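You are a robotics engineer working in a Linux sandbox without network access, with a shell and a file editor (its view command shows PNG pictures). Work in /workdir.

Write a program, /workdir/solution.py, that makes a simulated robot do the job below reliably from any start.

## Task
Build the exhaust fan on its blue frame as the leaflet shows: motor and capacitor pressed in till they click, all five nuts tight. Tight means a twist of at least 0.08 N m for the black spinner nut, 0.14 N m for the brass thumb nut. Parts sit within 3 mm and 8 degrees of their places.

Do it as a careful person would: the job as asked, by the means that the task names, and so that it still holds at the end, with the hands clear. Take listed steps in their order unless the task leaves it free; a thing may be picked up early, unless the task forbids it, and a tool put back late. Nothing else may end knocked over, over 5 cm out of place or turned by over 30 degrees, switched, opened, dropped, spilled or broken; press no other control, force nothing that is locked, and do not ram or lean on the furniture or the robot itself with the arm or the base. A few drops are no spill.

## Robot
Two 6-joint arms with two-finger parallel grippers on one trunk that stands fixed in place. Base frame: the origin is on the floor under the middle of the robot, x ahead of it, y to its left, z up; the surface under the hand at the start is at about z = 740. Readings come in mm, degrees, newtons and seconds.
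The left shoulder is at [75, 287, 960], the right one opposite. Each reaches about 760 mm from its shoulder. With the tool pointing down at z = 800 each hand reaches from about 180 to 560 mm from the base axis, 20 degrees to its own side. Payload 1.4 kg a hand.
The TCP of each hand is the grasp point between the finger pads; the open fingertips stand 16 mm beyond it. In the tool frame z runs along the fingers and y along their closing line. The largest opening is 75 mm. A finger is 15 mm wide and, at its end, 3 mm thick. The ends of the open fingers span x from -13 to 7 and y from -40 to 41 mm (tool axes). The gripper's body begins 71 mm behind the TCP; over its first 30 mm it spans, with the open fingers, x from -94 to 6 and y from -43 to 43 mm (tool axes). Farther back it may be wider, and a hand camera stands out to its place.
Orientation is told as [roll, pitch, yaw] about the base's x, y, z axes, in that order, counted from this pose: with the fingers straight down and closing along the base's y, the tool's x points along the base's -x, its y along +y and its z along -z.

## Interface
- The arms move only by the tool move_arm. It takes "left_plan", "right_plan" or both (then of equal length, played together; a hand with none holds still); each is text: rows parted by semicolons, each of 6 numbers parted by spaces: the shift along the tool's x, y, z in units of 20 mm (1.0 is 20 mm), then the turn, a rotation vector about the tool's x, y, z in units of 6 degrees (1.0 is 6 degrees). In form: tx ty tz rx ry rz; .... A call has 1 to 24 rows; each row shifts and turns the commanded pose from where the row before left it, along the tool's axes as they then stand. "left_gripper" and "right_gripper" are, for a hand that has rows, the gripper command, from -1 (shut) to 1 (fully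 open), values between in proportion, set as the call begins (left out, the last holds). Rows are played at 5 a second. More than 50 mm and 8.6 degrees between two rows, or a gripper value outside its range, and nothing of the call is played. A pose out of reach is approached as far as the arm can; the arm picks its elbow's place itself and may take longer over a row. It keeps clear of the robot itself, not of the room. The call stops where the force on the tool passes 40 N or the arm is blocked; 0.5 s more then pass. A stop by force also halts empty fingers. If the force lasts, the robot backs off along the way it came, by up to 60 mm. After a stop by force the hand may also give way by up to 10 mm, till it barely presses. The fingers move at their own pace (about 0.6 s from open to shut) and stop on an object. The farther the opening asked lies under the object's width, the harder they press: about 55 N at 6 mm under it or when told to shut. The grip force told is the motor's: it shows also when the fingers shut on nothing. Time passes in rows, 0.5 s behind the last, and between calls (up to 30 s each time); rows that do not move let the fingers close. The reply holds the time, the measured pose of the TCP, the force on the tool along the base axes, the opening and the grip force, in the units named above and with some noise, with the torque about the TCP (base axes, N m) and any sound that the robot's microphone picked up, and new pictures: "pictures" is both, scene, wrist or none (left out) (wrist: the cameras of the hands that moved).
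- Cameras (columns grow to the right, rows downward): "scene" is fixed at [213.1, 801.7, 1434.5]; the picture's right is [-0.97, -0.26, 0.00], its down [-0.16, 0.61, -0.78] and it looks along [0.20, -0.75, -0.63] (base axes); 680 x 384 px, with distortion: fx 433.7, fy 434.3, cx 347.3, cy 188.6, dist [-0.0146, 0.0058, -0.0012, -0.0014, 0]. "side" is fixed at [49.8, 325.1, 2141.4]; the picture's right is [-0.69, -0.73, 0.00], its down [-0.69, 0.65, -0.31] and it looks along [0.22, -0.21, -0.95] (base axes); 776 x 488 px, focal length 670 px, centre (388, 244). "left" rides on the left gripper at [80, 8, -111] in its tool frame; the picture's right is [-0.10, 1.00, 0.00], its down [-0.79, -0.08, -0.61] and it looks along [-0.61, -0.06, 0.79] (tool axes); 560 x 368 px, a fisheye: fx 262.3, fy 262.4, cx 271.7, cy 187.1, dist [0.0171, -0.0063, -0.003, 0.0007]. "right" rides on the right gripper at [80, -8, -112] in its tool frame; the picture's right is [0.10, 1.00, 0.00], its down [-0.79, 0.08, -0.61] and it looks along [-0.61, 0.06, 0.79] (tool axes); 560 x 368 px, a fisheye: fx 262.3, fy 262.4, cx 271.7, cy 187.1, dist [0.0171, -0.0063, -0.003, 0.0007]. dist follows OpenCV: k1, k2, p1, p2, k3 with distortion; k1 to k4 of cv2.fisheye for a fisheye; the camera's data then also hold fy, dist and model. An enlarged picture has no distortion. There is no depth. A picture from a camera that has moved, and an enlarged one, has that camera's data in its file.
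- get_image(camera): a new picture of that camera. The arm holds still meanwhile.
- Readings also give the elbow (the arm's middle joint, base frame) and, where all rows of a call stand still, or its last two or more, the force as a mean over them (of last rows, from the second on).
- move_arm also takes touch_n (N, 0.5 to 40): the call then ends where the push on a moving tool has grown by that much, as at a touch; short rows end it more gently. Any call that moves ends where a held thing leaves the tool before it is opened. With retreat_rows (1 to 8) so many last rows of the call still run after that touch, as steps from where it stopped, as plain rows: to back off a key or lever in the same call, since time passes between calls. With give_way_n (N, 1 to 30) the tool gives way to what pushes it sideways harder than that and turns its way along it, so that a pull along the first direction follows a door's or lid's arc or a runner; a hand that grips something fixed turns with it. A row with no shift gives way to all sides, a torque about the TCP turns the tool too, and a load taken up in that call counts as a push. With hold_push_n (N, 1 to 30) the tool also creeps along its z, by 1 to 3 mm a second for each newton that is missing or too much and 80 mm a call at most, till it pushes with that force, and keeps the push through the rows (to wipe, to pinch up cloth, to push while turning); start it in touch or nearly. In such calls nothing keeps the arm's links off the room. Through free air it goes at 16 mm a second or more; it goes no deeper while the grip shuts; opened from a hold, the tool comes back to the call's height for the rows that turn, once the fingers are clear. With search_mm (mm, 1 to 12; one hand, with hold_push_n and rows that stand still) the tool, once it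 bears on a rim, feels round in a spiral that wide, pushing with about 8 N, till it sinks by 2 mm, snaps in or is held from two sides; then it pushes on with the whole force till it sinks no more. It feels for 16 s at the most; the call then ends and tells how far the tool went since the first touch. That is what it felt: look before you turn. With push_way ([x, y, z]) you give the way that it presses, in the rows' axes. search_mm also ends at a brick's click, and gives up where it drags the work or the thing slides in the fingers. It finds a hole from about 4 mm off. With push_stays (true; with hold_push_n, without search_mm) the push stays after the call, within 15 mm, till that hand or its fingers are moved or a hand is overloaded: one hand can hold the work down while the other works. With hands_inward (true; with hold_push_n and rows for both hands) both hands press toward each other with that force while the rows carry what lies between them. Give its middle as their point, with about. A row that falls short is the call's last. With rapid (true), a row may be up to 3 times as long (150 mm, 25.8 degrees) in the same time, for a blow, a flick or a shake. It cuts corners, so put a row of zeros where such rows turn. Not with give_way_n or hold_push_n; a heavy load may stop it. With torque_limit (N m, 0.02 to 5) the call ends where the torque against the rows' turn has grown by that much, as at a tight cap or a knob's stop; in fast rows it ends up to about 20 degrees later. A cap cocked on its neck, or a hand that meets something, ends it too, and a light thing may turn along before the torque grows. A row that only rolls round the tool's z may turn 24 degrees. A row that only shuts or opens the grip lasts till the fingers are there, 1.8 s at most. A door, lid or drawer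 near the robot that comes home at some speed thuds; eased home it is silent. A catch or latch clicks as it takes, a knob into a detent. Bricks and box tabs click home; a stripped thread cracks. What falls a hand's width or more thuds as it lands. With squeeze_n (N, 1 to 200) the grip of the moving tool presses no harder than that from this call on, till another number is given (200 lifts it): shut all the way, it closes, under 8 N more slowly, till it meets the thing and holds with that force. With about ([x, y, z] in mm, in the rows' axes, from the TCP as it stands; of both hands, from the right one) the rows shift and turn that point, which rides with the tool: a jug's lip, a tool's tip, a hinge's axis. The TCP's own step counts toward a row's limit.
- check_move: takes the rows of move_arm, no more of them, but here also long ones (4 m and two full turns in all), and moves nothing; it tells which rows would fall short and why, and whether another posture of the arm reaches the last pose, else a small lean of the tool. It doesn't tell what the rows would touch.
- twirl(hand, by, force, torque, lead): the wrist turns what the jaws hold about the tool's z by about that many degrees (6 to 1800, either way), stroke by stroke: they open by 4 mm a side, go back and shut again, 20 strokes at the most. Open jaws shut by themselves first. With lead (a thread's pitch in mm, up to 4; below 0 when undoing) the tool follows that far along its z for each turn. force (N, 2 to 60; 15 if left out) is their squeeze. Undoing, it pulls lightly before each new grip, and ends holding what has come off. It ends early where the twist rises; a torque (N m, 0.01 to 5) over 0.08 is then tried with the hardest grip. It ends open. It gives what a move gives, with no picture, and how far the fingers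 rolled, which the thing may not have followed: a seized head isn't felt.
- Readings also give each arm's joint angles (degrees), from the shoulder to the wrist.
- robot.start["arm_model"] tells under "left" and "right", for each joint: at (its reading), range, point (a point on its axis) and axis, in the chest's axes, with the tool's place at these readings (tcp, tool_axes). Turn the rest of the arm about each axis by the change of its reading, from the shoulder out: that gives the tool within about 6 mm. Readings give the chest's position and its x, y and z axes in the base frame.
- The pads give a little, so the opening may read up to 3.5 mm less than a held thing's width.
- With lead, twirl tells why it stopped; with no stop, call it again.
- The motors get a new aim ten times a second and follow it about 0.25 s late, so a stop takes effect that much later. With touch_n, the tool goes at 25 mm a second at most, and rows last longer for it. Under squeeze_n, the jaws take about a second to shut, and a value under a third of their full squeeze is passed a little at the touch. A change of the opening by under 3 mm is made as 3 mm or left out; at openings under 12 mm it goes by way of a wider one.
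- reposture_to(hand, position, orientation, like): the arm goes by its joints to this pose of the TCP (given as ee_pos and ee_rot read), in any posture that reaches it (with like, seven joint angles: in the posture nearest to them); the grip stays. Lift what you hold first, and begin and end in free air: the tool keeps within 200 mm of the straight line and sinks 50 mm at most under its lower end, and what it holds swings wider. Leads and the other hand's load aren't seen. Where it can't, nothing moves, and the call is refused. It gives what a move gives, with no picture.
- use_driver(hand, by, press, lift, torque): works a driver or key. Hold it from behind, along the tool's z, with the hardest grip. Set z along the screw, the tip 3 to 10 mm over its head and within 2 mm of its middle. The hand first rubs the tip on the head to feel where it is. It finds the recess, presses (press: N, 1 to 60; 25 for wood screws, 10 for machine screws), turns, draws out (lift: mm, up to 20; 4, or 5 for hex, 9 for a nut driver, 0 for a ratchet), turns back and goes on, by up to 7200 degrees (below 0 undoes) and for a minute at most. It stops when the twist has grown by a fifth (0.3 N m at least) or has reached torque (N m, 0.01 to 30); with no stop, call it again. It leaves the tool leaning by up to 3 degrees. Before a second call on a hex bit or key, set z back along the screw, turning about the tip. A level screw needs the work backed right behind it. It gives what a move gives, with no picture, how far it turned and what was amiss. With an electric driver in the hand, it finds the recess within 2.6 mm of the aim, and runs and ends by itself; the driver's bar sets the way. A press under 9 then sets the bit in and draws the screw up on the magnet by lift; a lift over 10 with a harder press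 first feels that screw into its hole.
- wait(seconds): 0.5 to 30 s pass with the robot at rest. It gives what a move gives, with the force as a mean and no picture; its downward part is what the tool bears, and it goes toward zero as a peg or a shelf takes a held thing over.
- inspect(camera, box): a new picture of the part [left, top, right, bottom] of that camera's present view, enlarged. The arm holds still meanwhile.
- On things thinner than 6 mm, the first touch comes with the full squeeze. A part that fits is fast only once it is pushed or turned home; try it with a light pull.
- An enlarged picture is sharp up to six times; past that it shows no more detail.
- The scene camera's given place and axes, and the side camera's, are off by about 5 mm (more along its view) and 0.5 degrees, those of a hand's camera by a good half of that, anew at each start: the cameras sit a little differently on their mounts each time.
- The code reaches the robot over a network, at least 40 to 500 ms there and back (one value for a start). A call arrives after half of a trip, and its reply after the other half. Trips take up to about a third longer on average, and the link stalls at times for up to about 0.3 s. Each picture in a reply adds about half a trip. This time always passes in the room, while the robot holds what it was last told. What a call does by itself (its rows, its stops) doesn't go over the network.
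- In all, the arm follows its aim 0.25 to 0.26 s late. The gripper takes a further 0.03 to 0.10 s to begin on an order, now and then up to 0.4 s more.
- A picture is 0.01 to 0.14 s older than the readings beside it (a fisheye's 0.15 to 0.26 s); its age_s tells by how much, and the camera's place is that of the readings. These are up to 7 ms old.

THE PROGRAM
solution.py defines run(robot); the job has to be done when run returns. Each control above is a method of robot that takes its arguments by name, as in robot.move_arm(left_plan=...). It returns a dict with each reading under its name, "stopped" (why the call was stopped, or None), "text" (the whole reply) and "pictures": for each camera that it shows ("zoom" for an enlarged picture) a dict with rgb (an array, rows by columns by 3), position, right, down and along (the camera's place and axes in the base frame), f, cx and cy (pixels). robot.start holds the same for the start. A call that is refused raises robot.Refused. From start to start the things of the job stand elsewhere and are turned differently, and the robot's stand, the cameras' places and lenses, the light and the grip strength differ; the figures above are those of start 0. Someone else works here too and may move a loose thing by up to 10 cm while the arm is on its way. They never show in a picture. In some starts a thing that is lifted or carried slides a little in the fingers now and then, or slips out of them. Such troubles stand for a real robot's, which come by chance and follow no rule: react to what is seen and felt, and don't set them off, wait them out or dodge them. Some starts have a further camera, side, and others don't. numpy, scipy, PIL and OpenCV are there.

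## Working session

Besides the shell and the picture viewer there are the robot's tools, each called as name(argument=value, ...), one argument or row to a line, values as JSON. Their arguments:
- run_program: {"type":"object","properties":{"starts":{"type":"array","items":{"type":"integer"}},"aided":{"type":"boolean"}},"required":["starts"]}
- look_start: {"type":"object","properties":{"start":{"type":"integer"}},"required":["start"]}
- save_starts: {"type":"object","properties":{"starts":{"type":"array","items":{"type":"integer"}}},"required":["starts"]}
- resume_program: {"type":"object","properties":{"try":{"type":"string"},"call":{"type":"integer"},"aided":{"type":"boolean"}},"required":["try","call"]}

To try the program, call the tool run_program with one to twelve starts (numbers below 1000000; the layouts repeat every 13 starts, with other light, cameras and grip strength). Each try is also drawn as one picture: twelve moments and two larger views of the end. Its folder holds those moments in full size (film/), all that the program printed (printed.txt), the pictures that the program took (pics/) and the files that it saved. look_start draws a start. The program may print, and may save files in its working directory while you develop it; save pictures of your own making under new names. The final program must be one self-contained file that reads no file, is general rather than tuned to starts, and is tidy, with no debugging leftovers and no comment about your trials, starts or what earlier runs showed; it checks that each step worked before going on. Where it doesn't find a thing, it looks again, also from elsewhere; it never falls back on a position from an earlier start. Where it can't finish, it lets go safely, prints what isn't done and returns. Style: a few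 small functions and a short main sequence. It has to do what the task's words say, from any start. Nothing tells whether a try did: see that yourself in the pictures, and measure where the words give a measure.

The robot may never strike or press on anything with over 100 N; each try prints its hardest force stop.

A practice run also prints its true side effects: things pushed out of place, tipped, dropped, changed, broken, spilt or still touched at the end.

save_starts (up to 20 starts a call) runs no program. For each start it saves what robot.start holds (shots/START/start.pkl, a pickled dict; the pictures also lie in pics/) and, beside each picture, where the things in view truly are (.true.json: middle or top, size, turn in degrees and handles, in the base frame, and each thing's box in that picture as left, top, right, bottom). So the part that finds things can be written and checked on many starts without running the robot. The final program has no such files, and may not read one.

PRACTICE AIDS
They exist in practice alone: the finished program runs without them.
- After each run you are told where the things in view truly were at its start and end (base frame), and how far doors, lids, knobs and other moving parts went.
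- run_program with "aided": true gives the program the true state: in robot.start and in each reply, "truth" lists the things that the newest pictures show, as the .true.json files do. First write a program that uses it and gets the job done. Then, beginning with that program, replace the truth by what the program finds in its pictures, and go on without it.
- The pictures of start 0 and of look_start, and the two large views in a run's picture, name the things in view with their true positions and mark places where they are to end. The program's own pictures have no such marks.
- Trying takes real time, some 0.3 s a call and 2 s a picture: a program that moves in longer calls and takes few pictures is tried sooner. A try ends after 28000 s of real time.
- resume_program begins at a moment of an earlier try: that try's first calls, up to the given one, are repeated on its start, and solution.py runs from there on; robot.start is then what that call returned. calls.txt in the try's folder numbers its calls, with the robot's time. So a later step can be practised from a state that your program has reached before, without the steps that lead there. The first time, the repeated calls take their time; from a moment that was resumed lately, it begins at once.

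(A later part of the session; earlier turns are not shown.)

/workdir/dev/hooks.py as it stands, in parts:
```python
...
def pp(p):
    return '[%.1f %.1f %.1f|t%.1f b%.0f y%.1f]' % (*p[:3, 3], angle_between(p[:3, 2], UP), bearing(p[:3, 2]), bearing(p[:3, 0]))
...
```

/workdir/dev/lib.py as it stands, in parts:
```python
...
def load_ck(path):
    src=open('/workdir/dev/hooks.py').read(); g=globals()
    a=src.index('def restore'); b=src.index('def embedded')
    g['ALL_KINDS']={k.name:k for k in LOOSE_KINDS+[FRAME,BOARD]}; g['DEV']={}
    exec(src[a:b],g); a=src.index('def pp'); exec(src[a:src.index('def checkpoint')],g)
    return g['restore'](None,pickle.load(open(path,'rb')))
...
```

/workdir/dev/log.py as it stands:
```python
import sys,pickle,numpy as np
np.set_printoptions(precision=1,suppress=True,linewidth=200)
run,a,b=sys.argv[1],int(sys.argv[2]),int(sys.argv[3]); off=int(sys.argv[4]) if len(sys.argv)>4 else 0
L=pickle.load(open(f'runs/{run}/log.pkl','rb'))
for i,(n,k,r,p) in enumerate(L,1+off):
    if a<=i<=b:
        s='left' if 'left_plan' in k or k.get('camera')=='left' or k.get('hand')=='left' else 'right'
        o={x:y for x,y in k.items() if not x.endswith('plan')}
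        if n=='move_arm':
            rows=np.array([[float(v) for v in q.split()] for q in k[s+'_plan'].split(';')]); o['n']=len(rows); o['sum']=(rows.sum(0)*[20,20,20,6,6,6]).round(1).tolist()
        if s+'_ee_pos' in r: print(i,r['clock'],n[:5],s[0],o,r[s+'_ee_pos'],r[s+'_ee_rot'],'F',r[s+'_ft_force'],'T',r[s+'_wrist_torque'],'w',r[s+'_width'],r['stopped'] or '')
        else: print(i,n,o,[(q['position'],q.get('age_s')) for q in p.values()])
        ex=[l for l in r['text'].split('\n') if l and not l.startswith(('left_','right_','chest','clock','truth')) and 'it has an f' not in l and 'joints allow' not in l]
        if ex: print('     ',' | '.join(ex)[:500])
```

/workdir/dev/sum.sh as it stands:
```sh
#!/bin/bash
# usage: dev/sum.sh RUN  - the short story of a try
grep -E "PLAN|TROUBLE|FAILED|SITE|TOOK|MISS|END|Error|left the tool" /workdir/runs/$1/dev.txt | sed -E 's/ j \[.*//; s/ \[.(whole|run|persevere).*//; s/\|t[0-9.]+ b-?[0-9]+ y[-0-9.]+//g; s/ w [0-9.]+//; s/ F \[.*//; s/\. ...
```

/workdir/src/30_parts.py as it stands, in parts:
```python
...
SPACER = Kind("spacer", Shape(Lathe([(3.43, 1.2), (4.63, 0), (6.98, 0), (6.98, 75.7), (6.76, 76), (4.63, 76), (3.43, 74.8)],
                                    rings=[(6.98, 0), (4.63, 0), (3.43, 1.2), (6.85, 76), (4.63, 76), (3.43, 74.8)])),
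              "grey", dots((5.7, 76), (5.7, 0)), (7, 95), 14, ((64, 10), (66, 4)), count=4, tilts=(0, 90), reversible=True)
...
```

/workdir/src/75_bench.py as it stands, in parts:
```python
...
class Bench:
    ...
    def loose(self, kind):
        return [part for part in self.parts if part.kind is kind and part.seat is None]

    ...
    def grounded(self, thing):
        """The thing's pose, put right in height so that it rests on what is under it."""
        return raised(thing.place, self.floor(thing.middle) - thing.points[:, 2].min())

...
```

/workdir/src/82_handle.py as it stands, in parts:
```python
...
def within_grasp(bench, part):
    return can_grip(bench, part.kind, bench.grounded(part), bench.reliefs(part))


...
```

run_program(
  starts=[4,3,6,8],
  aided=true,
)

```text
start 4: the program ran to its end; ended at 3626 s after 1700 calls; force stops 0; side effects: none; picture: runs/044_start4/film.png
truly, at the start (base frame, mm): blue exhaust fan frame middle [521.0, -34.0, 791.0], turned -91.0 degrees; yellow shaft collar middle [265.0, -224.0, 746.0], turned -147.0 degrees; small red rotor middle [334.0, -19.0, 755.0], turned -22.0 degrees; cream duct ring middle [392.0, 157.0, 756.0], turned -94.0 degrees; small black guard middle [598.0, 176.0, 759.0], turned -1.0 degrees; long spacer middle [418.0, -185.0, 786.0], turned 90.0 degrees; long spacer middle [418.0, -235.0, 786.0], turned 90.0 degrees; long spacer middle [418.0, -285.0, 786.0], turned 90.0 degrees; long spacer middle [418.0, -335.0, 786.0], turned 90.0 degrees; small grey motor middle [520.0, -200.0, 762.0], turned -42.0 degrees; small round capacitor middle [694.0, -295.0, 750.0], turned -148.0 degrees; black spinner nut middle [638.0, -165.0, 749.0], turned 99.0 degrees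; brass thumb nut middle [499.0, -354.0, 747.0], turned -90.0 degrees; brass thumb nut middle [565.0, -284.0, 747.0], turned 91.0 degrees; brass thumb nut middle [285.0, -176.0, 751.0], turned -87.0 degrees; brass thumb nut middle [456.0, -283.0, 750.0], turned 138.0 degrees
truly, at the end (base frame, mm): blue exhaust fan frame middle [359.0, -23.0, 791.0], turned -5.0 degrees; yellow shaft collar middle [358.0, -23.0, 791.0], turned 100.0 degrees; small red rotor middle [357.0, -23.0, 812.0], turned 152.0 degrees; cream duct ring middle [359.0, -22.0, 808.0], turned -95.0 degrees; small black guard middle [359.0, -23.0, 844.0], turned -5.0 degrees; long spacer middle [287.0, -83.0, 784.0], turned 88.0 degrees; long spacer middle [430.0, 37.0, 784.0], turned 163.0 degrees; long spacer middle [418.0, -94.0, 784.0], turned 148.0 degrees; long spacer middle [299.0, 49.0, 784.0], turned 85.0 degrees; small grey motor middle [358.0, -28.0, 792.0], turned -5.0 degrees; small round capacitor middle [411.0, -27.0, 766.0], turned -21.0 degrees; black spinner nut middle [359.0, -23.0, 836.0], turned 36.0 degrees; brass thumb nut middle [287.0, -82.0, 835.0], turned 70.0 degrees; brass thumb nut middle [299.0, 49.0, 835.0], turned -64.0 degrees; brass thumb nut middle [430.0, 37.0, 835.0], turned -163.0 degrees; brass thumb nut middle [418.0, -94.0, 835.0], turned -65.0 degrees
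The fan is built.
['#177 the frame has slipped out of the fingers', '#513 the motor has swung in the fingers', '#664 something is in the way of the right hand', '#1144 no grip takes the spacer to its place', '#1605 something is in the way of the right hand']

start 3: the program ran to its end; ended at 2259 s after 1274 calls; force stops 0; side effects: none; picture: runs/044_start3/film.png
truly, at the start (base frame, mm): blue exhaust fan frame middle [468.0, 115.0, 791.0], turned -90.0 degrees; yellow shaft collar middle [469.0, -168.0, 746.0], turned 163.0 degrees; small red rotor middle [296.0, 157.0, 755.0], turned -65.0 degrees; cream duct ring middle [310.0, 339.0, 756.0], turned -99.0 degrees; small black guard middle [526.0, 355.0, 759.0], turned -175.0 degrees; long spacer middle [373.0, -66.0, 786.0], turned 91.0 degrees; long spacer middle [374.0, -116.0, 786.0], turned 91.0 degrees; long spacer middle [375.0, -166.0, 786.0], turned 91.0 degrees; long spacer middle [375.0, -216.0, 786.0], turned 91.0 degrees; small grey motor middle [481.0, -28.0, 762.0], turned 104.0 degrees; small round capacitor middle [595.0, 200.0, 750.0], turned -161.0 degrees; black spinner nut middle [605.0, -59.0, 749.0], turned -4.0 degrees; brass thumb nut middle [302.0, 39.0, 747.0], turned -55.0 degrees; brass thumb nut middle [533.0, -140.0, 747.0], turned -49.0 degrees; brass thumb nut middle [263.0, -58.0, 755.0], turned -179.0 degrees; brass thumb nut middle [460.0, -124.0, 747.0], turned 1.0 degrees
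truly, at the end (base frame, mm): blue exhaust fan frame middle [325.0, 64.0, 791.0], turned -1.0 degrees; yellow shaft collar middle [325.0, 64.0, 791.0], turned -34.0 degrees; small red rotor middle [327.0, 63.0, 812.0], turned -78.0 degrees; cream duct ring middle [325.0, 64.0, 808.0], turned -91.0 degrees; small black guard middle [325.0, 64.0, 844.0], turned 179.0 degrees; long spacer middle [389.0, -3.0, 784.0], turned 168.0 degrees; long spacer middle [391.0, 129.0, 784.0], turned 94.0 degrees; long spacer middle [258.0, -1.0, 784.0], turned 115.0 degrees; long spacer middle [260.0, 131.0, 784.0], turned 91.0 degrees; small grey motor middle [325.0, 59.0, 792.0], turned -1.0 degrees; small round capacitor middle [378.0, 63.0, 766.0], turned -22.0 degrees; black spinner nut middle [325.0, 64.0, 836.0], turned 5.0 degrees; brass thumb nut middle [259.0, 131.0, 835.0], turned 77.0 degrees; brass thumb nut middle [258.0, -1.0, 835.0], turned 14.0 degrees; brass thumb nut middle [390.0, -3.0, 835.0], turned -52.0 degrees; brass thumb nut middle [391.0, 129.0, 835.0], turned -94.0 degrees
The fan is built.
['#334 the left arm was stopped on its way: stopped in ro', '#930 the thumb nut has slipped out of the fingers']

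start 6: the program ran to its end; ended at 2693 s after 1256 calls; force stops 0; side effects: none; picture: runs/044_start6/film.png
truly, at the start (base frame, mm): blue exhaust fan frame middle [560.0, 68.0, 791.0], turned -77.0 degrees; yellow shaft collar middle [297.0, -76.0, 754.0], turned -176.0 degrees; small red rotor middle [354.0, 50.0, 755.0], turned -151.0 degrees; cream duct ring middle [346.0, 373.0, 756.0], turned 124.0 degrees; small black guard middle [590.0, 363.0, 759.0], turned -134.0 degrees; long spacer middle [405.0, -74.0, 786.0], turned 88.0 degrees; long spacer middle [403.0, -124.0, 786.0], turned 88.0 degrees; long spacer middle [401.0, -174.0, 786.0], turned 88.0 degrees; long spacer middle [400.0, -224.0, 786.0], turned 88.0 degrees; small grey motor middle [642.0, -226.0, 762.0], turned -103.0 degrees; small round capacitor middle [468.0, -266.0, 750.0], turned 100.0 degrees; black spinner nut middle [574.0, -317.0, 749.0], turned 63.0 degrees; brass thumb nut middle [522.0, -254.0, 747.0], turned 19.0 degrees; brass thumb nut middle [631.0, -118.0, 747.0], turned -53.0 degrees; brass thumb nut middle [503.0, -194.0, 747.0], turned -9.0 degrees; brass thumb nut middle [310.0, -287.0, 747.0], turned 56.0 degrees
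truly, at the end (base frame, mm): blue exhaust fan frame middle [341.0, 60.0, 791.0], turned -90.0 degrees; yellow shaft collar middle [341.0, 60.0, 791.0], turned 175.0 degrees; small red rotor middle [340.0, 60.0, 812.0], turned 120.0 degrees; cream duct ring middle [341.0, 60.0, 808.0], turned -180.0 degrees; small black guard middle [341.0, 59.0, 844.0], turned -180.0 degrees; long spacer middle [408.0, -5.0, 784.0], turned 159.0 degrees; long spacer middle [407.0, 126.0, 784.0], turned 67.0 degrees; long spacer middle [276.0, -7.0, 784.0], turned 145.0 degrees; long spacer middle [275.0, 125.0, 784.0], turned 92.0 degrees; small grey motor middle [336.0, 60.0, 792.0], turned -90.0 degrees; small round capacitor middle [342.0, 7.0, 767.0], turned 102.0 degrees; black spinner nut middle [341.0, 60.0, 836.0], turned 122.0 degrees; brass thumb nut middle [275.0, 125.0, 835.0], turned -90.0 degrees; brass thumb nut middle [407.0, 126.0, 835.0], turned -111.0 degrees; brass thumb nut middle [408.0, -6.0, 835.0], turned 177.0 degrees; brass thumb nut middle [276.0, -7.0, 835.0], turned -6.0 degrees
The fan is built.
['#544 the spinner nut has slipped out of the fingers', '#961 something is in the way of the right hand']

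start 8: the program ran to its end; ended at 2055 s after 1175 calls; force stops 0; side effects: none; picture: runs/044_start8/film.png
truly, at the start (base frame, mm): blue exhaust fan frame middle [462.0, 103.0, 791.0], turned -96.0 degrees; yellow shaft collar middle [289.0, 15.0, 746.0], turned 103.0 degrees; small red rotor middle [282.0, 164.0, 755.0], turned 60.0 degrees; cream duct ring middle [312.0, 366.0, 756.0], turned -90.0 degrees; small black guard middle [528.0, 327.0, 759.0], turned -45.0 degrees; long spacer middle [368.0, -35.0, 786.0], turned 90.0 degrees; long spacer middle [368.0, -85.0, 786.0], turned 90.0 degrees; long spacer middle [368.0, -135.0, 786.0], turned 90.0 degrees; long spacer middle [368.0, -185.0, 786.0], turned 90.0 degrees; small grey motor middle [476.0, -65.0, 762.0], turned -86.0 degrees; small round capacitor middle [599.0, 41.0, 750.0], turned -64.0 degrees; black spinner nut middle [324.0, -60.0, 757.0], turned 137.0 degrees; brass thumb nut middle [479.0, -193.0, 747.0], turned 94.0 degrees; brass thumb nut middle [384.0, -265.0, 747.0], turned 55.0 degrees; brass thumb nut middle [243.0, 17.0, 747.0], turned 50.0 degrees; brass thumb nut middle [649.0, -188.0, 747.0], turned -97.0 degrees
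truly, at the end (base frame, mm): blue exhaust fan frame middle [324.0, 128.0, 791.0], turned -2.0 degrees; yellow shaft collar middle [324.0, 128.0, 791.0], turned -110.0 degrees; small red rotor middle [325.0, 130.0, 812.0], turned -10.0 degrees; cream duct ring middle [323.0, 128.0, 808.0], turned -92.0 degrees; small black guard middle [324.0, 128.0, 844.0], turned -92.0 degrees; long spacer middle [387.0, 60.0, 784.0], turned 123.0 degrees; long spacer middle [392.0, 192.0, 784.0], turned 49.0 degrees; long spacer middle [255.0, 64.0, 784.0], turned 117.0 degrees; long spacer middle [259.0, 195.0, 784.0], turned -51.0 degrees; small grey motor middle [324.0, 123.0, 792.0], turned -1.0 degrees; small round capacitor middle [377.0, 126.0, 766.0], turned -22.0 degrees; black spinner nut middle [324.0, 128.0, 836.0], turned -16.0 degrees; brass thumb nut middle [392.0, 192.0, 835.0], turned -83.0 degrees; brass thumb nut middle [256.0, 64.0, 835.0], turned -91.0 degrees; brass thumb nut middle [388.0, 60.0, 835.0], turned 11.0 degrees; brass thumb nut middle [260.0, 196.0, 835.0], turned -30.0 degrees
The fan is built.
['#671 no grip takes the spacer to its place']
```

```bash
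cd /workdir; for s in 4 3 6 8; do echo "== $s"; dev/sum.sh 044_start$s 140 | grep -B2 -A2 -E "TROUBLE|MISS|END"; done; grep -h "PRESSED" runs/044*/dev.txt | cut -c1-140; grep -h "SEAT-MISS" runs/044*/dev.txt
```

```text
== 4
 334 #160 PLAN frame right final [514 -24 740] -> [350 -20 740] lean 20 -> 20
 363 #177 STOPPED move_arm stopped in row 6 (right hand): the held thing left the tool; the commanded pose is now the measured one
 363 #177 TROUBLE the frame has slipped out of the fingers
 528 #244 TOOK STOCK [511 -28 739] lacking []
 528 #244 SITE [350 -20 740]
--
 890 #418 PLAN motor right via [578 -177 764] -> [530 -178 740] lean 46 -> 45
 947 #448 PLAN motor right final [535 -180 738] -> [348 -17 745] lean 10 -> 10
1012 #478   LOWER MISS rel [ 0  1 13] [ 0 -0 -0]
1026 #484   LOWER MISS rel [-0  1 12] [0 0 0]
1040 #490   LOWER MISS rel [ 0 -0 12] [ 0 -0  0]
1054 #496   LOWER MISS rel [-1  0 12] [ 0 -0 -0. ]
1068 #502   LOWER MISS rel [-0 -1 13] [ 0.  -0  1]
1082 #508   LOWER MISS rel [ 0  0 12] [ 0 -0 -0]
1088 #513 TROUBLE the motor has swung in the fingers
1286 #593 TOOK STOCK [349 -18 740] lacking []
1286 #593 PLAN motor right final [535 -176 740] -> [349 -18 745] lean 10 -> 10
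1345 #630 PLAN rotor right final [621 -356 740] -> [528 -122 740] lean 25 -> 25
1391 #661 PLAN capacitor right via [701 -296 750] -> [502 40 750] lean 49 -> 29
1404 #664 TROUBLE something is in the way of the right hand ['install', 'put_in', 'fetch', 'pick', 'settle', 'nudge']
1557 #729 TOOK STOCK [350 -19 739] lacking []
1557 #729 PLAN capacitor right via [697 -294 750] -> [500 40 750] lean 50 -> 30
--
2226 #1080 PLAN spacer right final [417 -328 748] -> [304 66 744] lean 20 -> 20
2281 #1115 PLAN duct right final [373 171 740] -> [556 -82 740] lean 25 -> 25
2324 #1144 TROUBLE no grip takes the spacer to its place
2427 #1196 TOOK STOCK [349 -17 740] lacking []
2427 #1196 PLAN spacer right final [411 -177 748] -> [266 -61 745] lean 5 -> 5
2478 #1228 PLAN duct right final [563 -76 740] -> [347 -14 792] lean 10 -> 10
2530 #1264 PLAN guard left final [587 190 740] -> [347 -14 825] lean 20 -> 20
2589 #1301   SEAT-MISS guard False
2602 #1305 PLAN thumb nut left via [292 -166 751] -> [280 121 751] lean 0 -> 0
2674 #1338 PLAN thumb nut left via [282 119 752] -> [400 120 740] lean 38 -> 50
--
2927 #1440 PLAN thumb nut right via [439 -272 746] -> [492 -240 740] lean 12 -> 45
3000 #1473 PLAN thumb nut right final [495 -241 740] -> [396 -86 826] lean 1 -> 0
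3179 #1534   SEAT-MISS thumb nut False
3188 #1537 PLAN thumb nut right final [561 -273 740] -> [304 67 828] lean 0 -> 1
3375 #1602 PLAN thumb nut right final [498 -344 740] -> [277 -62 829] lean 0 -> 0
3387 #1605 TROUBLE something is in the way of the right hand ['install', 'put_in', 'fetch', 'pick', 'settle', 'nudge']
3441 #1633 TOOK STOCK [351 -9 740] lacking []
3441 #1633 PLAN thumb nut right final [499 -344 740] -> [276 -65 827] lean 0 -> 0
3625 #1700 END pics 471 real 4674 cpu 741
== 3
 512 #315 PLAN motor left via [486 -82 763] -> [256 204 740] lean 50 -> 40
 553 #334 STOPPED move_arm stopped in row 5 (left hand): the held thing left the tool; the commanded pose is now the measured one
 553 #334 TROUBLE the left arm was stopped on its way: stopped in row 5 (left hand): the held thing left the tool; the commanded pose is now
 657 #386 TOOK STOCK [322 63 741] lacking []
 657 #386 PLAN motor right final [487 -85 740] -> [322 63 746] lean 10 -> 10
--
 947 #593 PLAN spinner nut right via [597 -57 740] -> [452 120 740] lean 40 -> 40
 985 #624 PLAN spinner nut left final [450 121 739] -> [321 63 827] lean 0 -> 0
1024 #650   LOWER MISS rel [0 0 9] [ 0 -0 -0. ]
1033 #656   LOWER MISS rel [0 0 9] [ 0 -0  0]
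1158 #695 PLAN spacer right final [367 -66 748] -> [385 -8 745] lean 15 -> 15
1205 #729 PLAN spacer left final [368 -115 748] -> [392 125 744] lean 20 -> 20
--
1390 #863 PLAN guard left final [520 353 740] -> [322 60 824] lean 5 -> 5
1437 #898 PLAN thumb nut left final [258 -59 748] -> [386 -8 829] lean 0 -> 0
1496 #930 TROUBLE the thumb nut has slipped out of the fingers
1546 #962 TOOK STOCK [322 59 741] lacking []
1549 #965 PLAN thumb nut right final [378 -18 825] -> [378 -18 825] lean 0 -> 0
--
2041 #1174 PLAN thumb nut right via [381 -297 740] -> [500 0 740] lean 15 -> 15
2086 #1209 PLAN thumb nut left final [503 2 740] -> [253 128 828] lean 0 -> 0
2259 #1274 END pics 296 real 3448 cpu 327
== 6
 934 #474 PLAN rotor left final [463 242 740] -> [341 48 797] lean 0 -> 0
 987 #506 PLAN spinner nut right final [561 -326 740] -> [342 48 827] lean 0 -> 0
1037 #533   LOWER MISS rel [ 2 -1  9] [ 0.  -0 -0]
1062 #544 STOPPED move_arm stopped in row 4 (right hand): the held thing left the tool; the commanded pose is now the measured one
1062 #544 TROUBLE the spinner nut has slipped out of the fingers
1212 #618 TOOK STOCK [353 51 740] lacking []
1222 #622 PLAN spinner nut left final [354 51 826] -> [354 51 826] lean 1 -> 1
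--
1710 #869 PLAN thumb nut right final [499 -200 740] -> [402 -30 828] lean 0 -> 0
1897 #934 PLAN thumb nut right via [627 -125 740] -> [400 240 740] lean 46 -> 45
1948 #961 TROUBLE something is in the way of the right hand ['install', 'put_in', 'fetch', 'set_down', 'sink_traced', 'sink_to', 'nudge']
2045 #1008 TOOK STOCK [351 51 740] lacking []
2045 #1008 PLAN thumb nut right via [621 -120 740] -> [400 240 740] lean 45 -> 45
--
2452 #1158 PLAN thumb nut right via [510 -264 740] -> [500 120 740] lean 45 -> 45
2499 #1186 PLAN thumb nut left final [503 123 740] -> [274 121 829] lean 1 -> 0
2692 #1256 END pics 290 real 3683 cpu 317
== 8
 961 #600 PLAN spacer left final [366 -88 748] -> [392 184 744] lean 15 -> 15
1014 #639 PLAN spacer right final [366 -138 748] -> [258 53 744] lean 10 -> 10
1058 #671 TROUBLE no grip takes the spacer to its place
1183 #752 TOOK STOCK [325 120 740] lacking []
1183 #752 PLAN spacer right final [360 -194 748] -> [261 188 745] lean 16 -> 15
--
1512 #942 PLAN thumb nut left final [440 -2 741] -> [394 180 828] lean 0 -> 0
1678 #1010 PLAN thumb nut right final [375 -273 740] -> [262 56 826] lean 0 -> 0
1837 #1071   SEAT-MISS thumb nut False
1850 #1076 PLAN thumb nut right via [633 -198 740] -> [436 6 740] lean 30 -> 30
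1896 #1109 PLAN thumb nut left final [443 9 739] -> [257 191 828] lean 0 -> 0
2054 #1175 END pics 276 real 3114 cpu 254
 702.1 #417   PRESSED True rel [ 1.3 -2.3 -1.8] [-0.2  0.  -0.6] F [-1.1 -0.1 15.7] strain [ 7.5  1.1 -8.4] w 7.4
 854.3 #521   PRESSED True rel [-1.5  0.6 -1.8] [ 0.   0.1 -0.4] F [ 0.5  0.2 14.9] strain [ 5.9  0.6 -7.5] w 18.4
1339.6 #625   PRESSED True rel [-1.  -0.7 -1.7] [-0.2  0.3  0.2] F [-2.3 -1.1 18.2] strain [ -6.3  -0.  -14.5] w 7.1
1772.9 #851   PRESSED True rel [-2.6 -1.6 -1.9] [-0.  -0.1  0.3] F [ 0.2  0.4 13.4] strain [ 6.1  0.3 -4.1] w 18.4
 686.1 #332   PRESSED True rel [ 1.6 -0.6 -3.7] [-0.5 -0.4 -0.3] F [-3.   1.8 18.3] strain [ -6.2  -1.7 -13.8] w 7.1
 871.3 #437   PRESSED True rel [-0.2 -1.6  0.8] [-0.3 -0.1  0.2] F [-3.2 -1.  10.7] strain [-9.8 -3.9 -9.4] w 18.4
 564.9 #361   PRESSED True rel [-2.2 -0.1 -0.6] [0.2 0.3 0. ] F [-0.5  2.  15.6] strain [ 0.1 -2.5 -5.2] w 7.5
 669.6 #437   PRESSED True rel [ 1.3  0.3 -0.7] [-0.1  0.1  0.1] F [ 0.8  0.8 16.1] strain [ 0.8 -1.7 -8.4] w 18.5
2589.8 #1301   SEAT-MISS guard False
3179.8 #1534   SEAT-MISS thumb nut False
1837.6 #1071   SEAT-MISS thumb nut False
```

```bash
cd /workdir && grep -h "TROUBLE" runs/044*/dev.txt | cut -c1-260; python3 dev/log.py 044_start3 332 336 0 | cut -c1-420
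```

```text
 553.4 #334 TROUBLE the left arm was stopped on its way: stopped in row 5 (left hand): the held thing left the tool; the commanded pose is now the measured one ['persevere', 'install', 'put_in', 'fetch', 'set_down', 'travel']
1496.0 #930 TROUBLE the thumb nut has slipped out of the fingers ['run', 'persevere', 'persevere', 'install', 'make_fast', 'screw_down', 'check_load']
 363.6 #177 TROUBLE the frame has slipped out of the fingers ['persevere', 'persevere', 'bring_frame', 'fetch', 'pick', 'check_load']
1088.0 #513 TROUBLE the motor has swung in the fingers ['run', 'persevere', 'persevere', 'install', 'put_in', 'insert', 'sight_work']
1404.3 #664 TROUBLE something is in the way of the right hand ['install', 'put_in', 'fetch', 'pick', 'settle', 'nudge']
2324.1 #1144 TROUBLE no grip takes the spacer to its place ['persevere', 'persevere', 'install', 'put_in', 'fetch', 'plan_move']
3387.0 #1605 TROUBLE something is in the way of the right hand ['install', 'put_in', 'fetch', 'pick', 'settle', 'nudge']
1062.0 #544 TROUBLE the spinner nut has slipped out of the fingers ['run', 'persevere', 'persevere', 'install', 'make_fast', 'screw_down', 'check_load']
1948.0 #961 TROUBLE something is in the way of the right hand ['install', 'put_in', 'fetch', 'set_down', 'sink_traced', 'sink_to', 'nudge']
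1058.8 #671 TROUBLE no grip takes the spacer to its place ['persevere', 'persevere', 'install', 'put_in', 'fetch', 'plan_move']
332 549.4 move_ l {'n': 1, 'sum': [0.0, 0.0, 0.0, 0.0, 0.0, 0.0]} [493.9, -32.6, 774.2] [-3.8, -50.5, -88.1] F [-2.6, 1.2, 2.6] T [0.11, 0.05, 0.01] w 7.4 
333 551.1 move_ l {'n': 6, 'sum': [-30.8, -2.2, -25.6, -0.0, 0.0, 0.0]} [492.1, -28.3, 801.0] [-5.1, -49.0, -86.6] F [3.2, -1.7, -7.2] T [0.03, -0.13, -0.02] w 7.4 
334 553.4 move_ l {'n': 24, 'sum': [148.9, 44.3, -218.3, -11.3, 21.0, -138.1]} [489.5, -28.1, 881.0] [-6.2, -49.1, -86.1] F [0.1, 0.2, 0.8] T [0.02, 0.03, -0.02] w 0.0 stopped in row 5 (left hand): the held thing left the tool; the commanded pose is now the measured one
      stopped in row 5 (left hand): the held thing left the tool; the commanded pose is now the measured one
335 554.4 wait r {'seconds': 0.5} [255.6, -433.9, 989.5] [0.2, -2.3, -33.2] F [0.7, 0.3, 0.1] T [0.0, -0.03, -0.01] w 23.6 
336 555.4 move_ l {'left_gripper': -0.36181575433911894, 'n': 1, 'sum': [0.0, 0.0, 0.0, 0.0, 0.0, 0.0]} [489.6, -28.0, 881.1] [-6.2, -49.1, -86.1] F [-3.6, 1.6, -1.6] T [-0.01, -0.03, 0.01] w 24.0 
```

```bash
cd /workdir && cat > dev/t27.py <<'E'
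exec(open('/workdir/dev/lib.py').read())
import glob
for run in ('044_start4','044_start8'):
    b=load_ck(glob.glob('runs/%s/ck_*_j13.pkl'%run)[0])
    for p in b.loose(SPACER): print(run,pp(p.place),within_grasp(b,p),pp(b.grounded(p)))
    print(pp(b.board.place))
    os.system('grep -n "examine spacer" runs/%s/dev.txt | grep -v "mark 0.[0-3]" | cut -c1-110 | head -40 | tail -22'%run)
E
python3 dev/t27.py; python3 dev/log.py 044_start4 661 665 0 | cut -c1-330;  python3 dev/log.py 044_start4 1602 1605 0 | cut -c1-330; python3 dev/log.py 044_start6 953 961 0 | cut -c1-330
```

```text
220: 740.3 #345   examine spacer mark 0.75 [418.9 -280.5 741.5|t0.3 b17 y-0.0] 
223: 740.3 #346   examine spacer mark 0.61 [415.9 -178.0 741.1|t0.0 b8 y-0.0] 
226: 740.3 #347   examine spacer mark 0.86 [420.2 -332.3 741.7|t0.4 b34 y-0.0] 
235: 766.5 #355   examine spacer mark 0.47 [293.9 -3.0 747.3|t89.9 b-4 y40.0] 
236: 766.5 #356   examine spacer mark 0.44 [366.6 -3.4 746.9|t90.2 b-34 y143.0] 
243: 783.4 #364   examine spacer mark 0.57 [412.6 -174.2 741.7|t0.2 b18 y-0.0] 
249: 806.2 #374   examine spacer mark 0.40 [637.3 -146.1 739.9|t0.0 b-34 y-0.0] 
250: 806.2 #375   examine spacer mark 0.71 [360.8 117.5 746.8|t89.8 b-3 y38.7] 
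251: 806.2 #376   examine spacer mark 0.73 [401.5 112.6 749.7|t89.0 b179 y-137.9] 
252: 806.2 #377   examine spacer mark 0.62 [422.4 96.3 747.2|t90.1 b177 y82.0] 
253: 828.9 #385   examine spacer mark 0.75 [419.2 -13.1 747.1|t90.0 b172 y78.3] 
347:1144.2 #540   examine spacer mark 0.73 [277.1 8.4 747.5|t91.0 b1 y-133.5] 
350:1144.2 #541   examine spacer mark 0.48 [526.3 130.7 747.3|t91.9 b74 y-70.0] 
364:1191.1 #556   examine spacer mark 0.45 [504.1 -193.3 747.1|t90.5 b21 y-124.9] 
370:1226.9 #566   examine spacer mark 0.71 [416.6 -176.8 741.5|t0.4 b-1 y0.0] 
373:1226.9 #567   examine spacer mark 0.63 [418.4 -227.7 741.0|t0.3 b-39 y0.0] 
376:1226.9 #568   examine spacer mark 0.81 [419.3 -278.8 741.5|t0.4 b-28 y0.0] 
440:1427.8 #680   examine spacer mark 0.57 [543.0 195.2 746.9|t90.0 b-106 y-52.8] 
453:1469.0 #693   examine spacer mark 0.58 [458.2 79.6 746.9|t90.1 b87 y-121.0] 
460:1493.2 #703   examine spacer mark 0.62 [417.8 -229.2 740.9|t0.3 b20 y-0.0] 
463:1493.2 #704   examine spacer mark 0.76 [418.9 -280.6 741.4|t0.4 b14 y-0.0] 
466:1493.2 #705   examine spacer mark 0.86 [420.3 -332.2 741.6|t0.4 b35 y-0.0] 
36:  92.9 #65   examine spacer mark 0.71 [368.3 -136.4 746.6|t0.1 b4 y0.0] 
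41: 128.5 #77   examine spacer mark 0.70 [362.5 -192.2 747.0|t0.6 b56 y-0.1] 
126: 362.9 #242   examine spacer mark 0.43 [685.8 -66.7 746.3|t90.8 b-17 y-172.3] 
132: 362.9 #245   examine spacer mark 0.77 [366.3 -39.5 746.0|t0.1 b-137 y-0.0] 
133: 362.9 #246   examine spacer mark 0.79 [366.2 -90.5 745.4|t0.1 b-168 y0.0] 
134: 362.9 #247   examine spacer mark 0.70 [365.9 -146.2 741.4|t0.3 b-148 y0.1] 
140: 383.7 #256   examine spacer mark 0.73 [151.7 19.4 746.8|t90.2 b131 y-114.9] 
294: 928.9 #574   examine spacer mark 0.61 [363.3 -40.1 746.0|t0.0 b-163 y0.0] moved [-3.1 -2.  -2.  -0.   0. 
295: 932.4 #578   examine spacer mark 0.58 [362.6 -39.9 745.6|t0.1 b128 y-0.0] moved [-0.7  0.2 -2.4 -0.1  0. 
312: 979.5 #610   examine spacer mark 0.59 [367.5 -93.2 749.1|t0.3 b87 y-0.0] moved [ 1.  -5.   1.1 -0.3  0.2 
313: 982.6 #614   examine spacer mark 0.53 [365.1 -92.4 749.9|t0.4 b113 y0.1] moved [-2.4  0.8  1.8 -0.1 -0.2 
314: 982.6 #614   examine spacer mark 0.48 [368.3 -94.0 746.5|t0.3 b157 y0.1] moved [ 0.9 -0.8  3.5  0.1 -0.3 
315: 982.6 #614   examine spacer mark 0.53 [365.0 -92.3 750.0|t0.5 b116 y0.2] moved [-2.5  0.9 -3.  -0.2 -0.2 
332:1025.1 #644   examine spacer mark 0.58 [361.2 -141.8 746.9|t0.4 b179 y-0.1] moved [-5.3 -3.  -1.2 -0.2 -0.
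333:1028.3 #648   examine spacer mark 0.55 [361.1 -140.9 746.3|t0.2 b131 y-0.3] moved [-0.1  0.9 -1.7 -0.2  0.
354:1078.1 #683   examine spacer mark 0.82 [394.5 181.7 746.7|t89.8 b-92 y-19.3] 
356:1087.0 #688   examine spacer mark 0.51 [730.5 341.9 746.9|t91.4 b-96 y90.1] 
357:1092.0 #692   examine spacer mark 0.45 [759.4 -88.0 746.5|t89.5 b164 y-170.3] 
359:1092.0 #694   examine spacer mark 0.41 [525.9 297.2 740.0|t0.1 b144 y-0.0] 
362:1111.5 #704   examine spacer mark 0.65 [360.9 -194.3 746.9|t0.7 b71 y-0.1] 
369:1189.0 #755   examine spacer mark 0.63 [359.5 -193.0 747.5|t1.0 b35 y-1.0] moved [-1.   1.2 -0.6  0.1  0.6
370:1193.9 #761   examine spacer mark 0.62 [359.5 -192.4 748.1|t0.9 b34 y-1.0] moved [-0.1  0.6 -0.1  0.  -0. 
044_start4 [358.7 -3.1 747.6|t90.5 b179 y36.8] False [358.7 -3.1 747.6|t90.5 b179 y36.8]
[367.7 -253.7 737.6|t0.4 b13 y1.9]
044_start8 [151.9 19.5 747.3|t90.2 b131 y-114.9] False [151.9 19.5 747.3|t90.2 b131 y-114.9]
[315.9 -116.9 737.4|t0.1 b58 y-0.1]
661 inspect {'camera': 'right', 'box': [189, 0, 381, 191]} [(array([ 494.9, -250.3,  890.9]), 0.208)]
662 1402.1 move_ r {'right_gripper': 0.3618157543391187, 'n': 19, 'sum': [68.1, -226.5, -29.6, 21.3, -24.4, 28.7]} [688.3, -304.2, 815.7] [-1.3, -50.8, 31.8] F [-1.9, -0.6, 2.8] T [-0.08, 0.1, 0.0] w 51.0 
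663 1403.3 move_ r {'n': 2, 'sum': [11.5, 3.9, 8.9, -0.7, 0.8, 0.2]} [686.6, -301.2, 800.3] [-0.4, -50.1, 31.3] F [-11.8, 1.1, 2.1] T [-0.05, 0.08, -0.05] w 51.0 
664 1404.3 move_ r {'n': 1, 'sum': [0.2, 3.0, 0.8, -0.5, 0.5, -0.1]} [687.6, -298.4, 801.3] [-0.5, -50.3, 31.7] F [-11.2, 0.1, 1.7] T [-0.06, -0.05, -0.04] w 51.0 
665 1405.7 wait r {'seconds': 0.5} [688.7, -297.7, 802.4] [-0.7, -50.4, 31.9] F [-11.8, 0.8, 2.1] T [0.01, -0.1, -0.04] w 51.0 
1602 inspect {'camera': 'right', 'box': [230, 0, 504, 273]} [(array([ 386.4,   48.7, 1007.5]), 0.188)]
1603 3381.9 move_ r {'right_gripper': -0.10547396528704944, 'n': 24, 'sum': [212.6, -119.3, -3.1, -0.8, 1.1, 176.0]} [482.1, -230.3, 905.4] [-1.0, -1.4, -5.3] F [-10.6, -2.2, -2.2] T [-0.05, -0.05, 0.02] w 33.3 
1604 3385.8 move_ r {'right_gripper': -0.10547396528704944, 'n': 15, 'sum': [-99.4, -68.3, 104.7, 0.3, 0.5, 64.0]} [518.3, -348.1, 803.6] [-0.5, -1.0, -69.4] F [-7.0, 2.1, 1.6] T [0.01, 0.05, 0.08] w 33.3 
1605 3387.0 move_ r {'n': 2, 'sum': [-3.8, -18.3, 3.2, -0.2, 0.1, 2.0]} [500.0, -357.8, 796.1] [-1.1, -0.7, -71.4] F [9.2, -1.0, -1.3] T [-0.05, 0.08, 0.04] w 33.3 
953 1930.6 move_ r {'n': 1, 'sum': [1.4, -1.3, 0.6, 0.1, 0.4, -0.2]} [621.2, -105.6, 767.7] [6.4, -47.1, -36.0] F [-5.8, -3.3, 1.3] T [-0.01, -0.06, -0.04] w 33.0 
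954 1932.0 move_ r {'right_gripper': -1.0, 'n': 1, 'sum': [0.0, 0.0, 0.0, 0.0, 0.0, 0.0]} [622.9, -104.8, 769.2] [6.9, -47.2, -36.3] F [-2.1, -1.0, 2.5] T [-0.08, 0.08, 0.06] w 21.4 
955 1933.1 move_ r {'n': 1, 'sum': [0.0, 0.0, 0.0, 0.0, 0.0, 0.0]} [622.9, -104.8, 769.2] [6.9, -47.2, -36.3] F [-1.9, -1.0, 2.2] T [-0.03, 0.05, 0.08] w 21.4 
956 1935.2 move_ r {'n': 6, 'sum': [-28.7, 2.5, -27.8, 0.0, 0.0, -0.0]} [621.4, -106.2, 801.6] [5.8, -46.8, -35.5] F [1.3, -0.9, -4.3] T [-0.04, -0.09, -0.04] w 21.4 
957 1940.9 move_ r {'n': 24, 'sum': [183.2, 322.4, -227.6, -37.6, 2.6, -35.9]} [371.6, 243.3, 850.7] [5.3, -47.4, 16.3] F [-1.7, -2.7, 0.8] T [-0.06, 0.0, -0.08] w 21.4 
958 1942.2 move_ r {'n': 2, 'sum': [29.1, 1.3, 33.6, 0.0, -0.0, -0.0]} [375.3, 248.7, 803.3] [4.6, -46.9, 16.6] F [-5.8, -12.4, 1.0] T [-0.08, -0.01, -0.1] w 21.4 
959 1943.7 wait r {'seconds': 0.5} [376.4, 250.5, 804.8] [5.2, -47.3, 16.2] F [-4.0, -9.7, 0.2] T [-0.07, -0.01, -0.09] w 21.4 
960 inspect {'camera': 'right', 'box': [228, 124, 308, 204]} [(array([250.8, 194.5, 821.1]), 0.212)]
961 1948.0 move_ r {'n': 2, 'sum': [14.3, -1.4, 2.8, -0.1, -3.5, 0.6]} [364.3, 244.5, 782.3] [5.8, -48.9, 16.4] F [4.8, 11.2, -4.0] T [0.01, 0.1, 0.03] w 21.4 
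```

```bash
cd /workdir && awk '$2>="#925" && $2<="#931" && length($2)==4' runs/044_start3/dev.txt | cut -c1-170; python3 dev/log.py 044_start3 927 930 0 | cut -c1-300; echo; awk '$2>="#528" && $2<="#544" && length($2)==4' runs/044_start6/dev.txt | cut -c1-190; python3 dev/log.py 044_start6 541 544 0 | cut -c1-300
```

```text
1487.2 #927     sweep -109->111 v16 [ -3.3 -16.    1. ] Tz 0.1 w 18.8  
1496.0 #930     sweep -108->111 v16 [15.5  7.4  1.5] Tz 0.05 w 0.0  
1496.0 #930 TROUBLE the thumb nut has slipped out of the fingers ['run', 'persevere', 'persevere', 'install', 'make_fast', 'screw_down', 'check_load']
927 1487.2 move_ l {'rapid': True, 'torque_limit': 0.15, 'left_gripper': -1.0, 'n': 16, 'sum': [-40.1, 1.4, -1.1, -1.2, -3.7, 220.7]} [377.8, -23.1, 860.1] [2.4, -4.1, -155.1] F [-2.5, -9.8, 10.1] T [0.24, 0.27, 0.1] w 18.8 
928 1490.8 move_ l {'rapid': True, 'left_gripper': 0.05473965287049398, 'n': 14, 'sum': [-37.2, -1.7, 0.6, 1.2, -3.9, -220.9]} [390.7, -9.6, 855.7] [-1.1, 0.5, 64.3] F [7.7, -5.6, -0.4] T [0.04, 0.05, -0.02] w 39.8 
929 1491.6 move_ l {'n': 1, 'sum': [-0.7, -1.2, -2.0, 0.3, -0.3, 0.0]} [391.8, -10.5, 857.3] [-1.6, 0.4, 64.9] F [7.4, -5.5, -0.1] T [0.01, 0.06, -0.06] w 39.8 
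930 1496.0 move_ l {'rapid': True, 'torque_limit': 0.15, 'left_gripper': -1.0, 'n': 16, 'sum': [-40.2, 1.4, -1.1, -1.2, -3.6, 220.7]} [406.3, -17.6, 860.8] [4.2, 2.7, -154.5] F [6.0, -7.8, 0.2] T [0.06, 0.03, 0.05] w 0.0 

1029.1 #528   rehearse off [ 2.8 -0.3  1.8 -0.5 -1.   0.2] trail [-0.06  0.35  0.06  1.14  2.26 -0.99]
1031.2 #529   rehearse off [-0.8  0.  -1.1 -0.1  0.1  0.2] trail [-0.13  0.33 -0.16  1.28  2.2  -0.87]
1032.6 #532   load share 0.74 held [-1.72  0.04 17.66] [-0.31 -0.33 90.01] width 24.8
1032.6 #532   frame share 0.83 moved [-2.   1.7 -0.1  0.   0.1  0.4] [340.3 50.6 742.1|t0.3 b-9 y-89.5] [([343.0, 55.0, 791.0], -89.0, 0)]
1037.9 #533   RAN IN spinner nut entry 11.0 rel [ 2.8 -1.6  9.3] [ 0.  -0.7 -0.2] F [1.4 2.6 8.7] strain [-9.3 -3.5 -9. ] w 24.8
1037.9 #533   LOWER MISS rel [ 2.8 -1.6  9.3] [ 0.  -0.7 -0.2] F [1.4 2.6 8.7] strain [-9.3 -3.5 -9. ] w 24.8 
1042.0 #535   rehearse off [ 2.4  1.3  0.6  0.2 -0.1 -0.1] trail [ 0.09 -0.04  0.75  0.99  2.18 -0.87]
1043.4 #538   load share 0.75 held [-1.73  0.05 17.66] [-0.38 -0.28 90.01] width 24.8
1043.4 #538   frame share 0.81 moved [ 2.3 -0.3 -0.2  0.1 -0.  -0.3] [342.6 50.4 741.9|t0.3 b-33 y-89.7] [([343.0, 55.0, 791.0], -89.0, 0)]
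1048.4 #539   RAN IN spinner nut entry 11.0 rel [-0.8  1.7  5.6] [ 0.3 -0.1  0.2] F [-0.7  0.7  3.3] strain [-8.7 -2.1 -5.4] w 24.8
1048.4 #539   LOWER in rel [-0.8  1.7  5.6] [ 0.3 -0.1  0.2] F [-0.7  0.7  3.3] strain [-8.7 -2.1 -5.4] w 24.8 
1053.1 #540     sweep -96->110 v16 [4.5 5.9 1.3] Tz 0.09 w 24.8  
1062.0 #544 STOPPED move_arm stopped in row 4 (right hand): the held thing left the tool; the commanded pose is now the measured one
1062.0 #544     sweep -110->-67 v16 [-9.5  4.9  1.6] Tz -0.02 w 0.0 STOP 
1062.0 #544 TROUBLE the spinner nut has slipped out of the fingers ['run', 'persevere', 'persevere', 'install', 'make_fast', 'screw_down', 'check_load']
541 1057.0 move_ r {'rapid': True, 'right_gripper': 0.1428571428571428, 'n': 14, 'sum': [-34.4, -1.2, -4.6, 0.9, -4.4, -220.7]} [344.6, 64.8, 865.7] [-4.0, 2.5, 161.3] F [4.7, 8.3, 0.2] T [0.01, 0.09, -0.04] w 42.8 
542 1058.2 move_ r {'n': 1, 'sum': [-6.5, 4.1, 2.6, -0.6, -0.9, 0.0]} [341.2, 64.1, 862.6] [-3.7, 2.3, 162.2] F [4.7, 7.6, -1.0] T [0.01, -0.04, -0.01] w 42.8 
543 1059.3 move_ r {'n': 1, 'sum': [-4.2, 2.4, 0.1, -0.4, -0.8, 0.5]} [337.2, 62.7, 862.9] [-3.5, 2.0, 162.4] F [4.6, 6.4, -1.1] T [-0.02, -0.07, 0.01] w 42.8 
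544 1062.0 move_ r {'rapid': True, 'torque_limit': 0.15, 'right_gripper': -1.0, 'n': 16, 'sum': [-44.8, 1.2, -0.1, -1.0, -3.5, 220.7]} [325.2, 57.9, 862.4] [-1.9, -1.3, 119.4] F [1.8, 4.1, 1.0] T [0.02, 0.02, -0.02] w 0.0 stopped in row 4 (right hand): the held thing left the tool; the commanded pos
      stopped in row 4 (right hand): the held thing left the tool; the commanded pose is now the measured one
```

```bash
cd /workdir && awk '$2>="#448" && $2<="#513" && length($2)==4' runs/044_start4/dev.txt | grep -v "rehearse\|RAN IN" | cut -c1-200 | head -34; ls runs/044_start4/o04[6-9]* runs/044_start4/o05[01]* | tr '\n' ' '
```

```text
 947.6 #448   examine motor mark 0.68 [535.6 -180.0 738.7|t0.3 b145 y-120.5] moved [ 5.6 -2.  -1.3 -0.2 -0.3 -0.5]
 947.6 #448   SET DOWN motor [535.6 -180.0 738.7|t0.3 b145 y-120.5] off [ 5.6 -2.  -1.3 -0.2 -0.3 -0.5]
 947.6 #448 PLAN motor right final [535.6 -180.0 738.7|t0.3 b145 y-120.5] -> [348.8 -17.8 745.0|t0.0 b0 y-0.1] w 7.9 lean 10 -> 10 j [12. 58. 58. 54. -5. 25.] [ 45.  38.  94.  44.   8. -62.]
 960.9 #453   examine motor mark 0.76 [535.0 -180.6 738.5|t0.4 b111 y-120.4] moved [-0.5 -0.6 -1.7 -0.2  0.1  0.1]
 969.5 #458   examine motor mark 0.69 [534.1 -180.4 738.9|t0.4 b64 y-120.2] moved [-0.9  0.3 -1.3 -0.   0.3  0.2]
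 979.7 #464   sink 6 left [-0.06  1.25  1.45  0.3  -0.04 -0.06]
 984.2 #467   picked motor width 7.1 force [12.7  3.4 -3.6] held [ 9.07 -0.   57.02] nominal [ 9.03 -0.   58.51]
 992.5 #472   load share 0.52 held [10.86  0.01 58.24] [  9.2    6.49 109.79] width 7.5
 992.5 #472   frame share 0.78 moved [ 0.9 -1.   0.6  0.   0.1 -0.1] [349.7 -18.8 740.6|t0.2 b-19 y-0.2] [([357.0, -26.0, 791.0], -2.0, 0)]
1003.3 #477   load share 0.51 held [10.91 -0.01 58.55] [  9.49   6.54 109.89] width 7.5
1003.3 #477   frame share 0.80 moved [0.2 0.3 0.1 0.  0.  0.2] [349.9 -18.5 740.7|t0.2 b-20 y0.0] [([357.0, -26.0, 791.0], -2.0, 0)]
1012.3 #478   LOWER MISS rel [ 0.4  1.2 13.4] [ 0.2 -0.2 -0.1] F [2.1 3.9 9.9] strain [-9.2 -2.1 -9.8] w 7.5 
1017.8 #483   load share 0.52 held [11.2  -0.01 58.53] [  9.78   6.85 109.75] width 7.5
1017.8 #483   frame share 0.80 moved [-0.5  0.5  0.  -0.   0.  -0.1] [349.5 -18.0 740.8|t0.2 b-8 y-0.1] [([357.0, -26.0, 791.0], -2.0, 0)]
1026.4 #484   LOWER MISS rel [-0.4  1.9 12.8] [0.3 0.1 0.2] F [ 2.3  5.4 10.5] strain [-8.6 -3.2 -9. ] w 7.5 
1031.9 #489   load share 0.47 held [13.65 -0.14 56.91] [ 11.66   8.1  109.6 ] width 7.5
1031.9 #489   frame share 0.79 moved [-1.2  1.1  0.   0.1  0.1  0.3] [348.3 -16.8 740.8|t0.3 b-22 y0.2] [([357.0, -26.0, 791.0], -2.0, 0)]
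1040.6 #490   LOWER MISS rel [ 0.3 -0.7 12.9] [ 0.5 -0.2  0.1] F [2.9 3.1 8.8] strain [-8.1 -3.3 -8.8] w 7.5 
1046.0 #495   load share 0.51 held [16.1  -0.01 57.55] [ 14.81  10.27 109.46] width 7.5
1046.0 #495   frame share 0.79 moved [ 2.2 -0.8 -0.2  0.1 -0.1 -0.3] [350.5 -17.7 740.7|t0.3 b-50 y-0.1] [([357.0, -26.0, 791.0], -2.0, 0)]
1054.7 #496   LOWER MISS rel [-1.1  0.7 12.5] [ 0.2 -0.2 -0. ] F [3.5 4.1 7.5] strain [-8.  -1.7 -8.1] w 7.5 
1060.1 #501   load share 0.54 held [18.24 -0.1  56.39] [ 16.9   11.61 109.33] width 7.5
1060.1 #501   frame share 0.77 moved [-2.3  1.  -0.  -0.1  0.1  0.2] [348.1 -16.7 740.6|t0.3 b-33 y0.1] [([357.0, -26.0, 791.0], -2.0, 0)]
1068.8 #502   LOWER MISS rel [-0.4 -1.7 13.1] [ 0.  -0.4  1.1] F [2.6 3.2 7.9] strain [-8.9 -1.4 -8.5] w 7.5 
1074.0 #507   load share 0.54 held [19.29  0.05 56.25] [ 18.03  12.61 109.1 ] width 7.5
1074.0 #507   frame share 0.78 moved [ 0.2 -0.2 -0.3  0.  -0.   0.1] [348.4 -16.9 740.3|t0.3 b-34 y0.2] [([357.0, -26.0, 791.0], -2.0, 0)]
1082.6 #508   LOWER MISS rel [ 0.5  0.2 12.6] [ 0.2 -0.1 -0.8] F [2.  3.1 7.3] strain [-6.9 -1.1 -8.1] w 7.5 
1088.0 #513   load share 0.54 held [21.62 -0.04 55.38] [ 20.62  14.26 108.84] width 7.5
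1088.0 #513 TROUBLE the motor has swung in the fingers ['run', 'persevere', 'persevere', 'install', 'put_in', 'insert', 'sight_work']
runs/044_start4/o0472_frame0.jpg runs/044_start4/o0472_frame1.jpg runs/044_start4/o0472_load.jpg runs/044_start4/o0477_frame0.jpg runs/044_start4/o0477_frame1.jpg runs/044_start4/o0477_load.jpg runs/044_start4/o0483_frame0.jpg runs/044_start4/o0483_frame1.jpg runs/044_start4/o0483_load.jpg runs/044_start4/o0489_frame0.jpg runs/044_start4/o0489_frame1.jpg runs/044_start4/o0489_load.jpg runs/044_start4/o0495_frame0.jpg runs/044_start4/o0495_frame1.jpg runs/044_start4/o0495_load.jpg runs/044_start4/o0501_frame0.jpg runs/044_start4/o0501_frame1.jpg runs/044_start4/o0501_load.jpg runs/044_start4/o0507_frame0.jpg runs/044_start4/o0507_frame1.jpg runs/044_start4/o0507_load.jpg runs/044_start4/o0513_load.jpg runs/044_start4/o0517_load.jpg 
```

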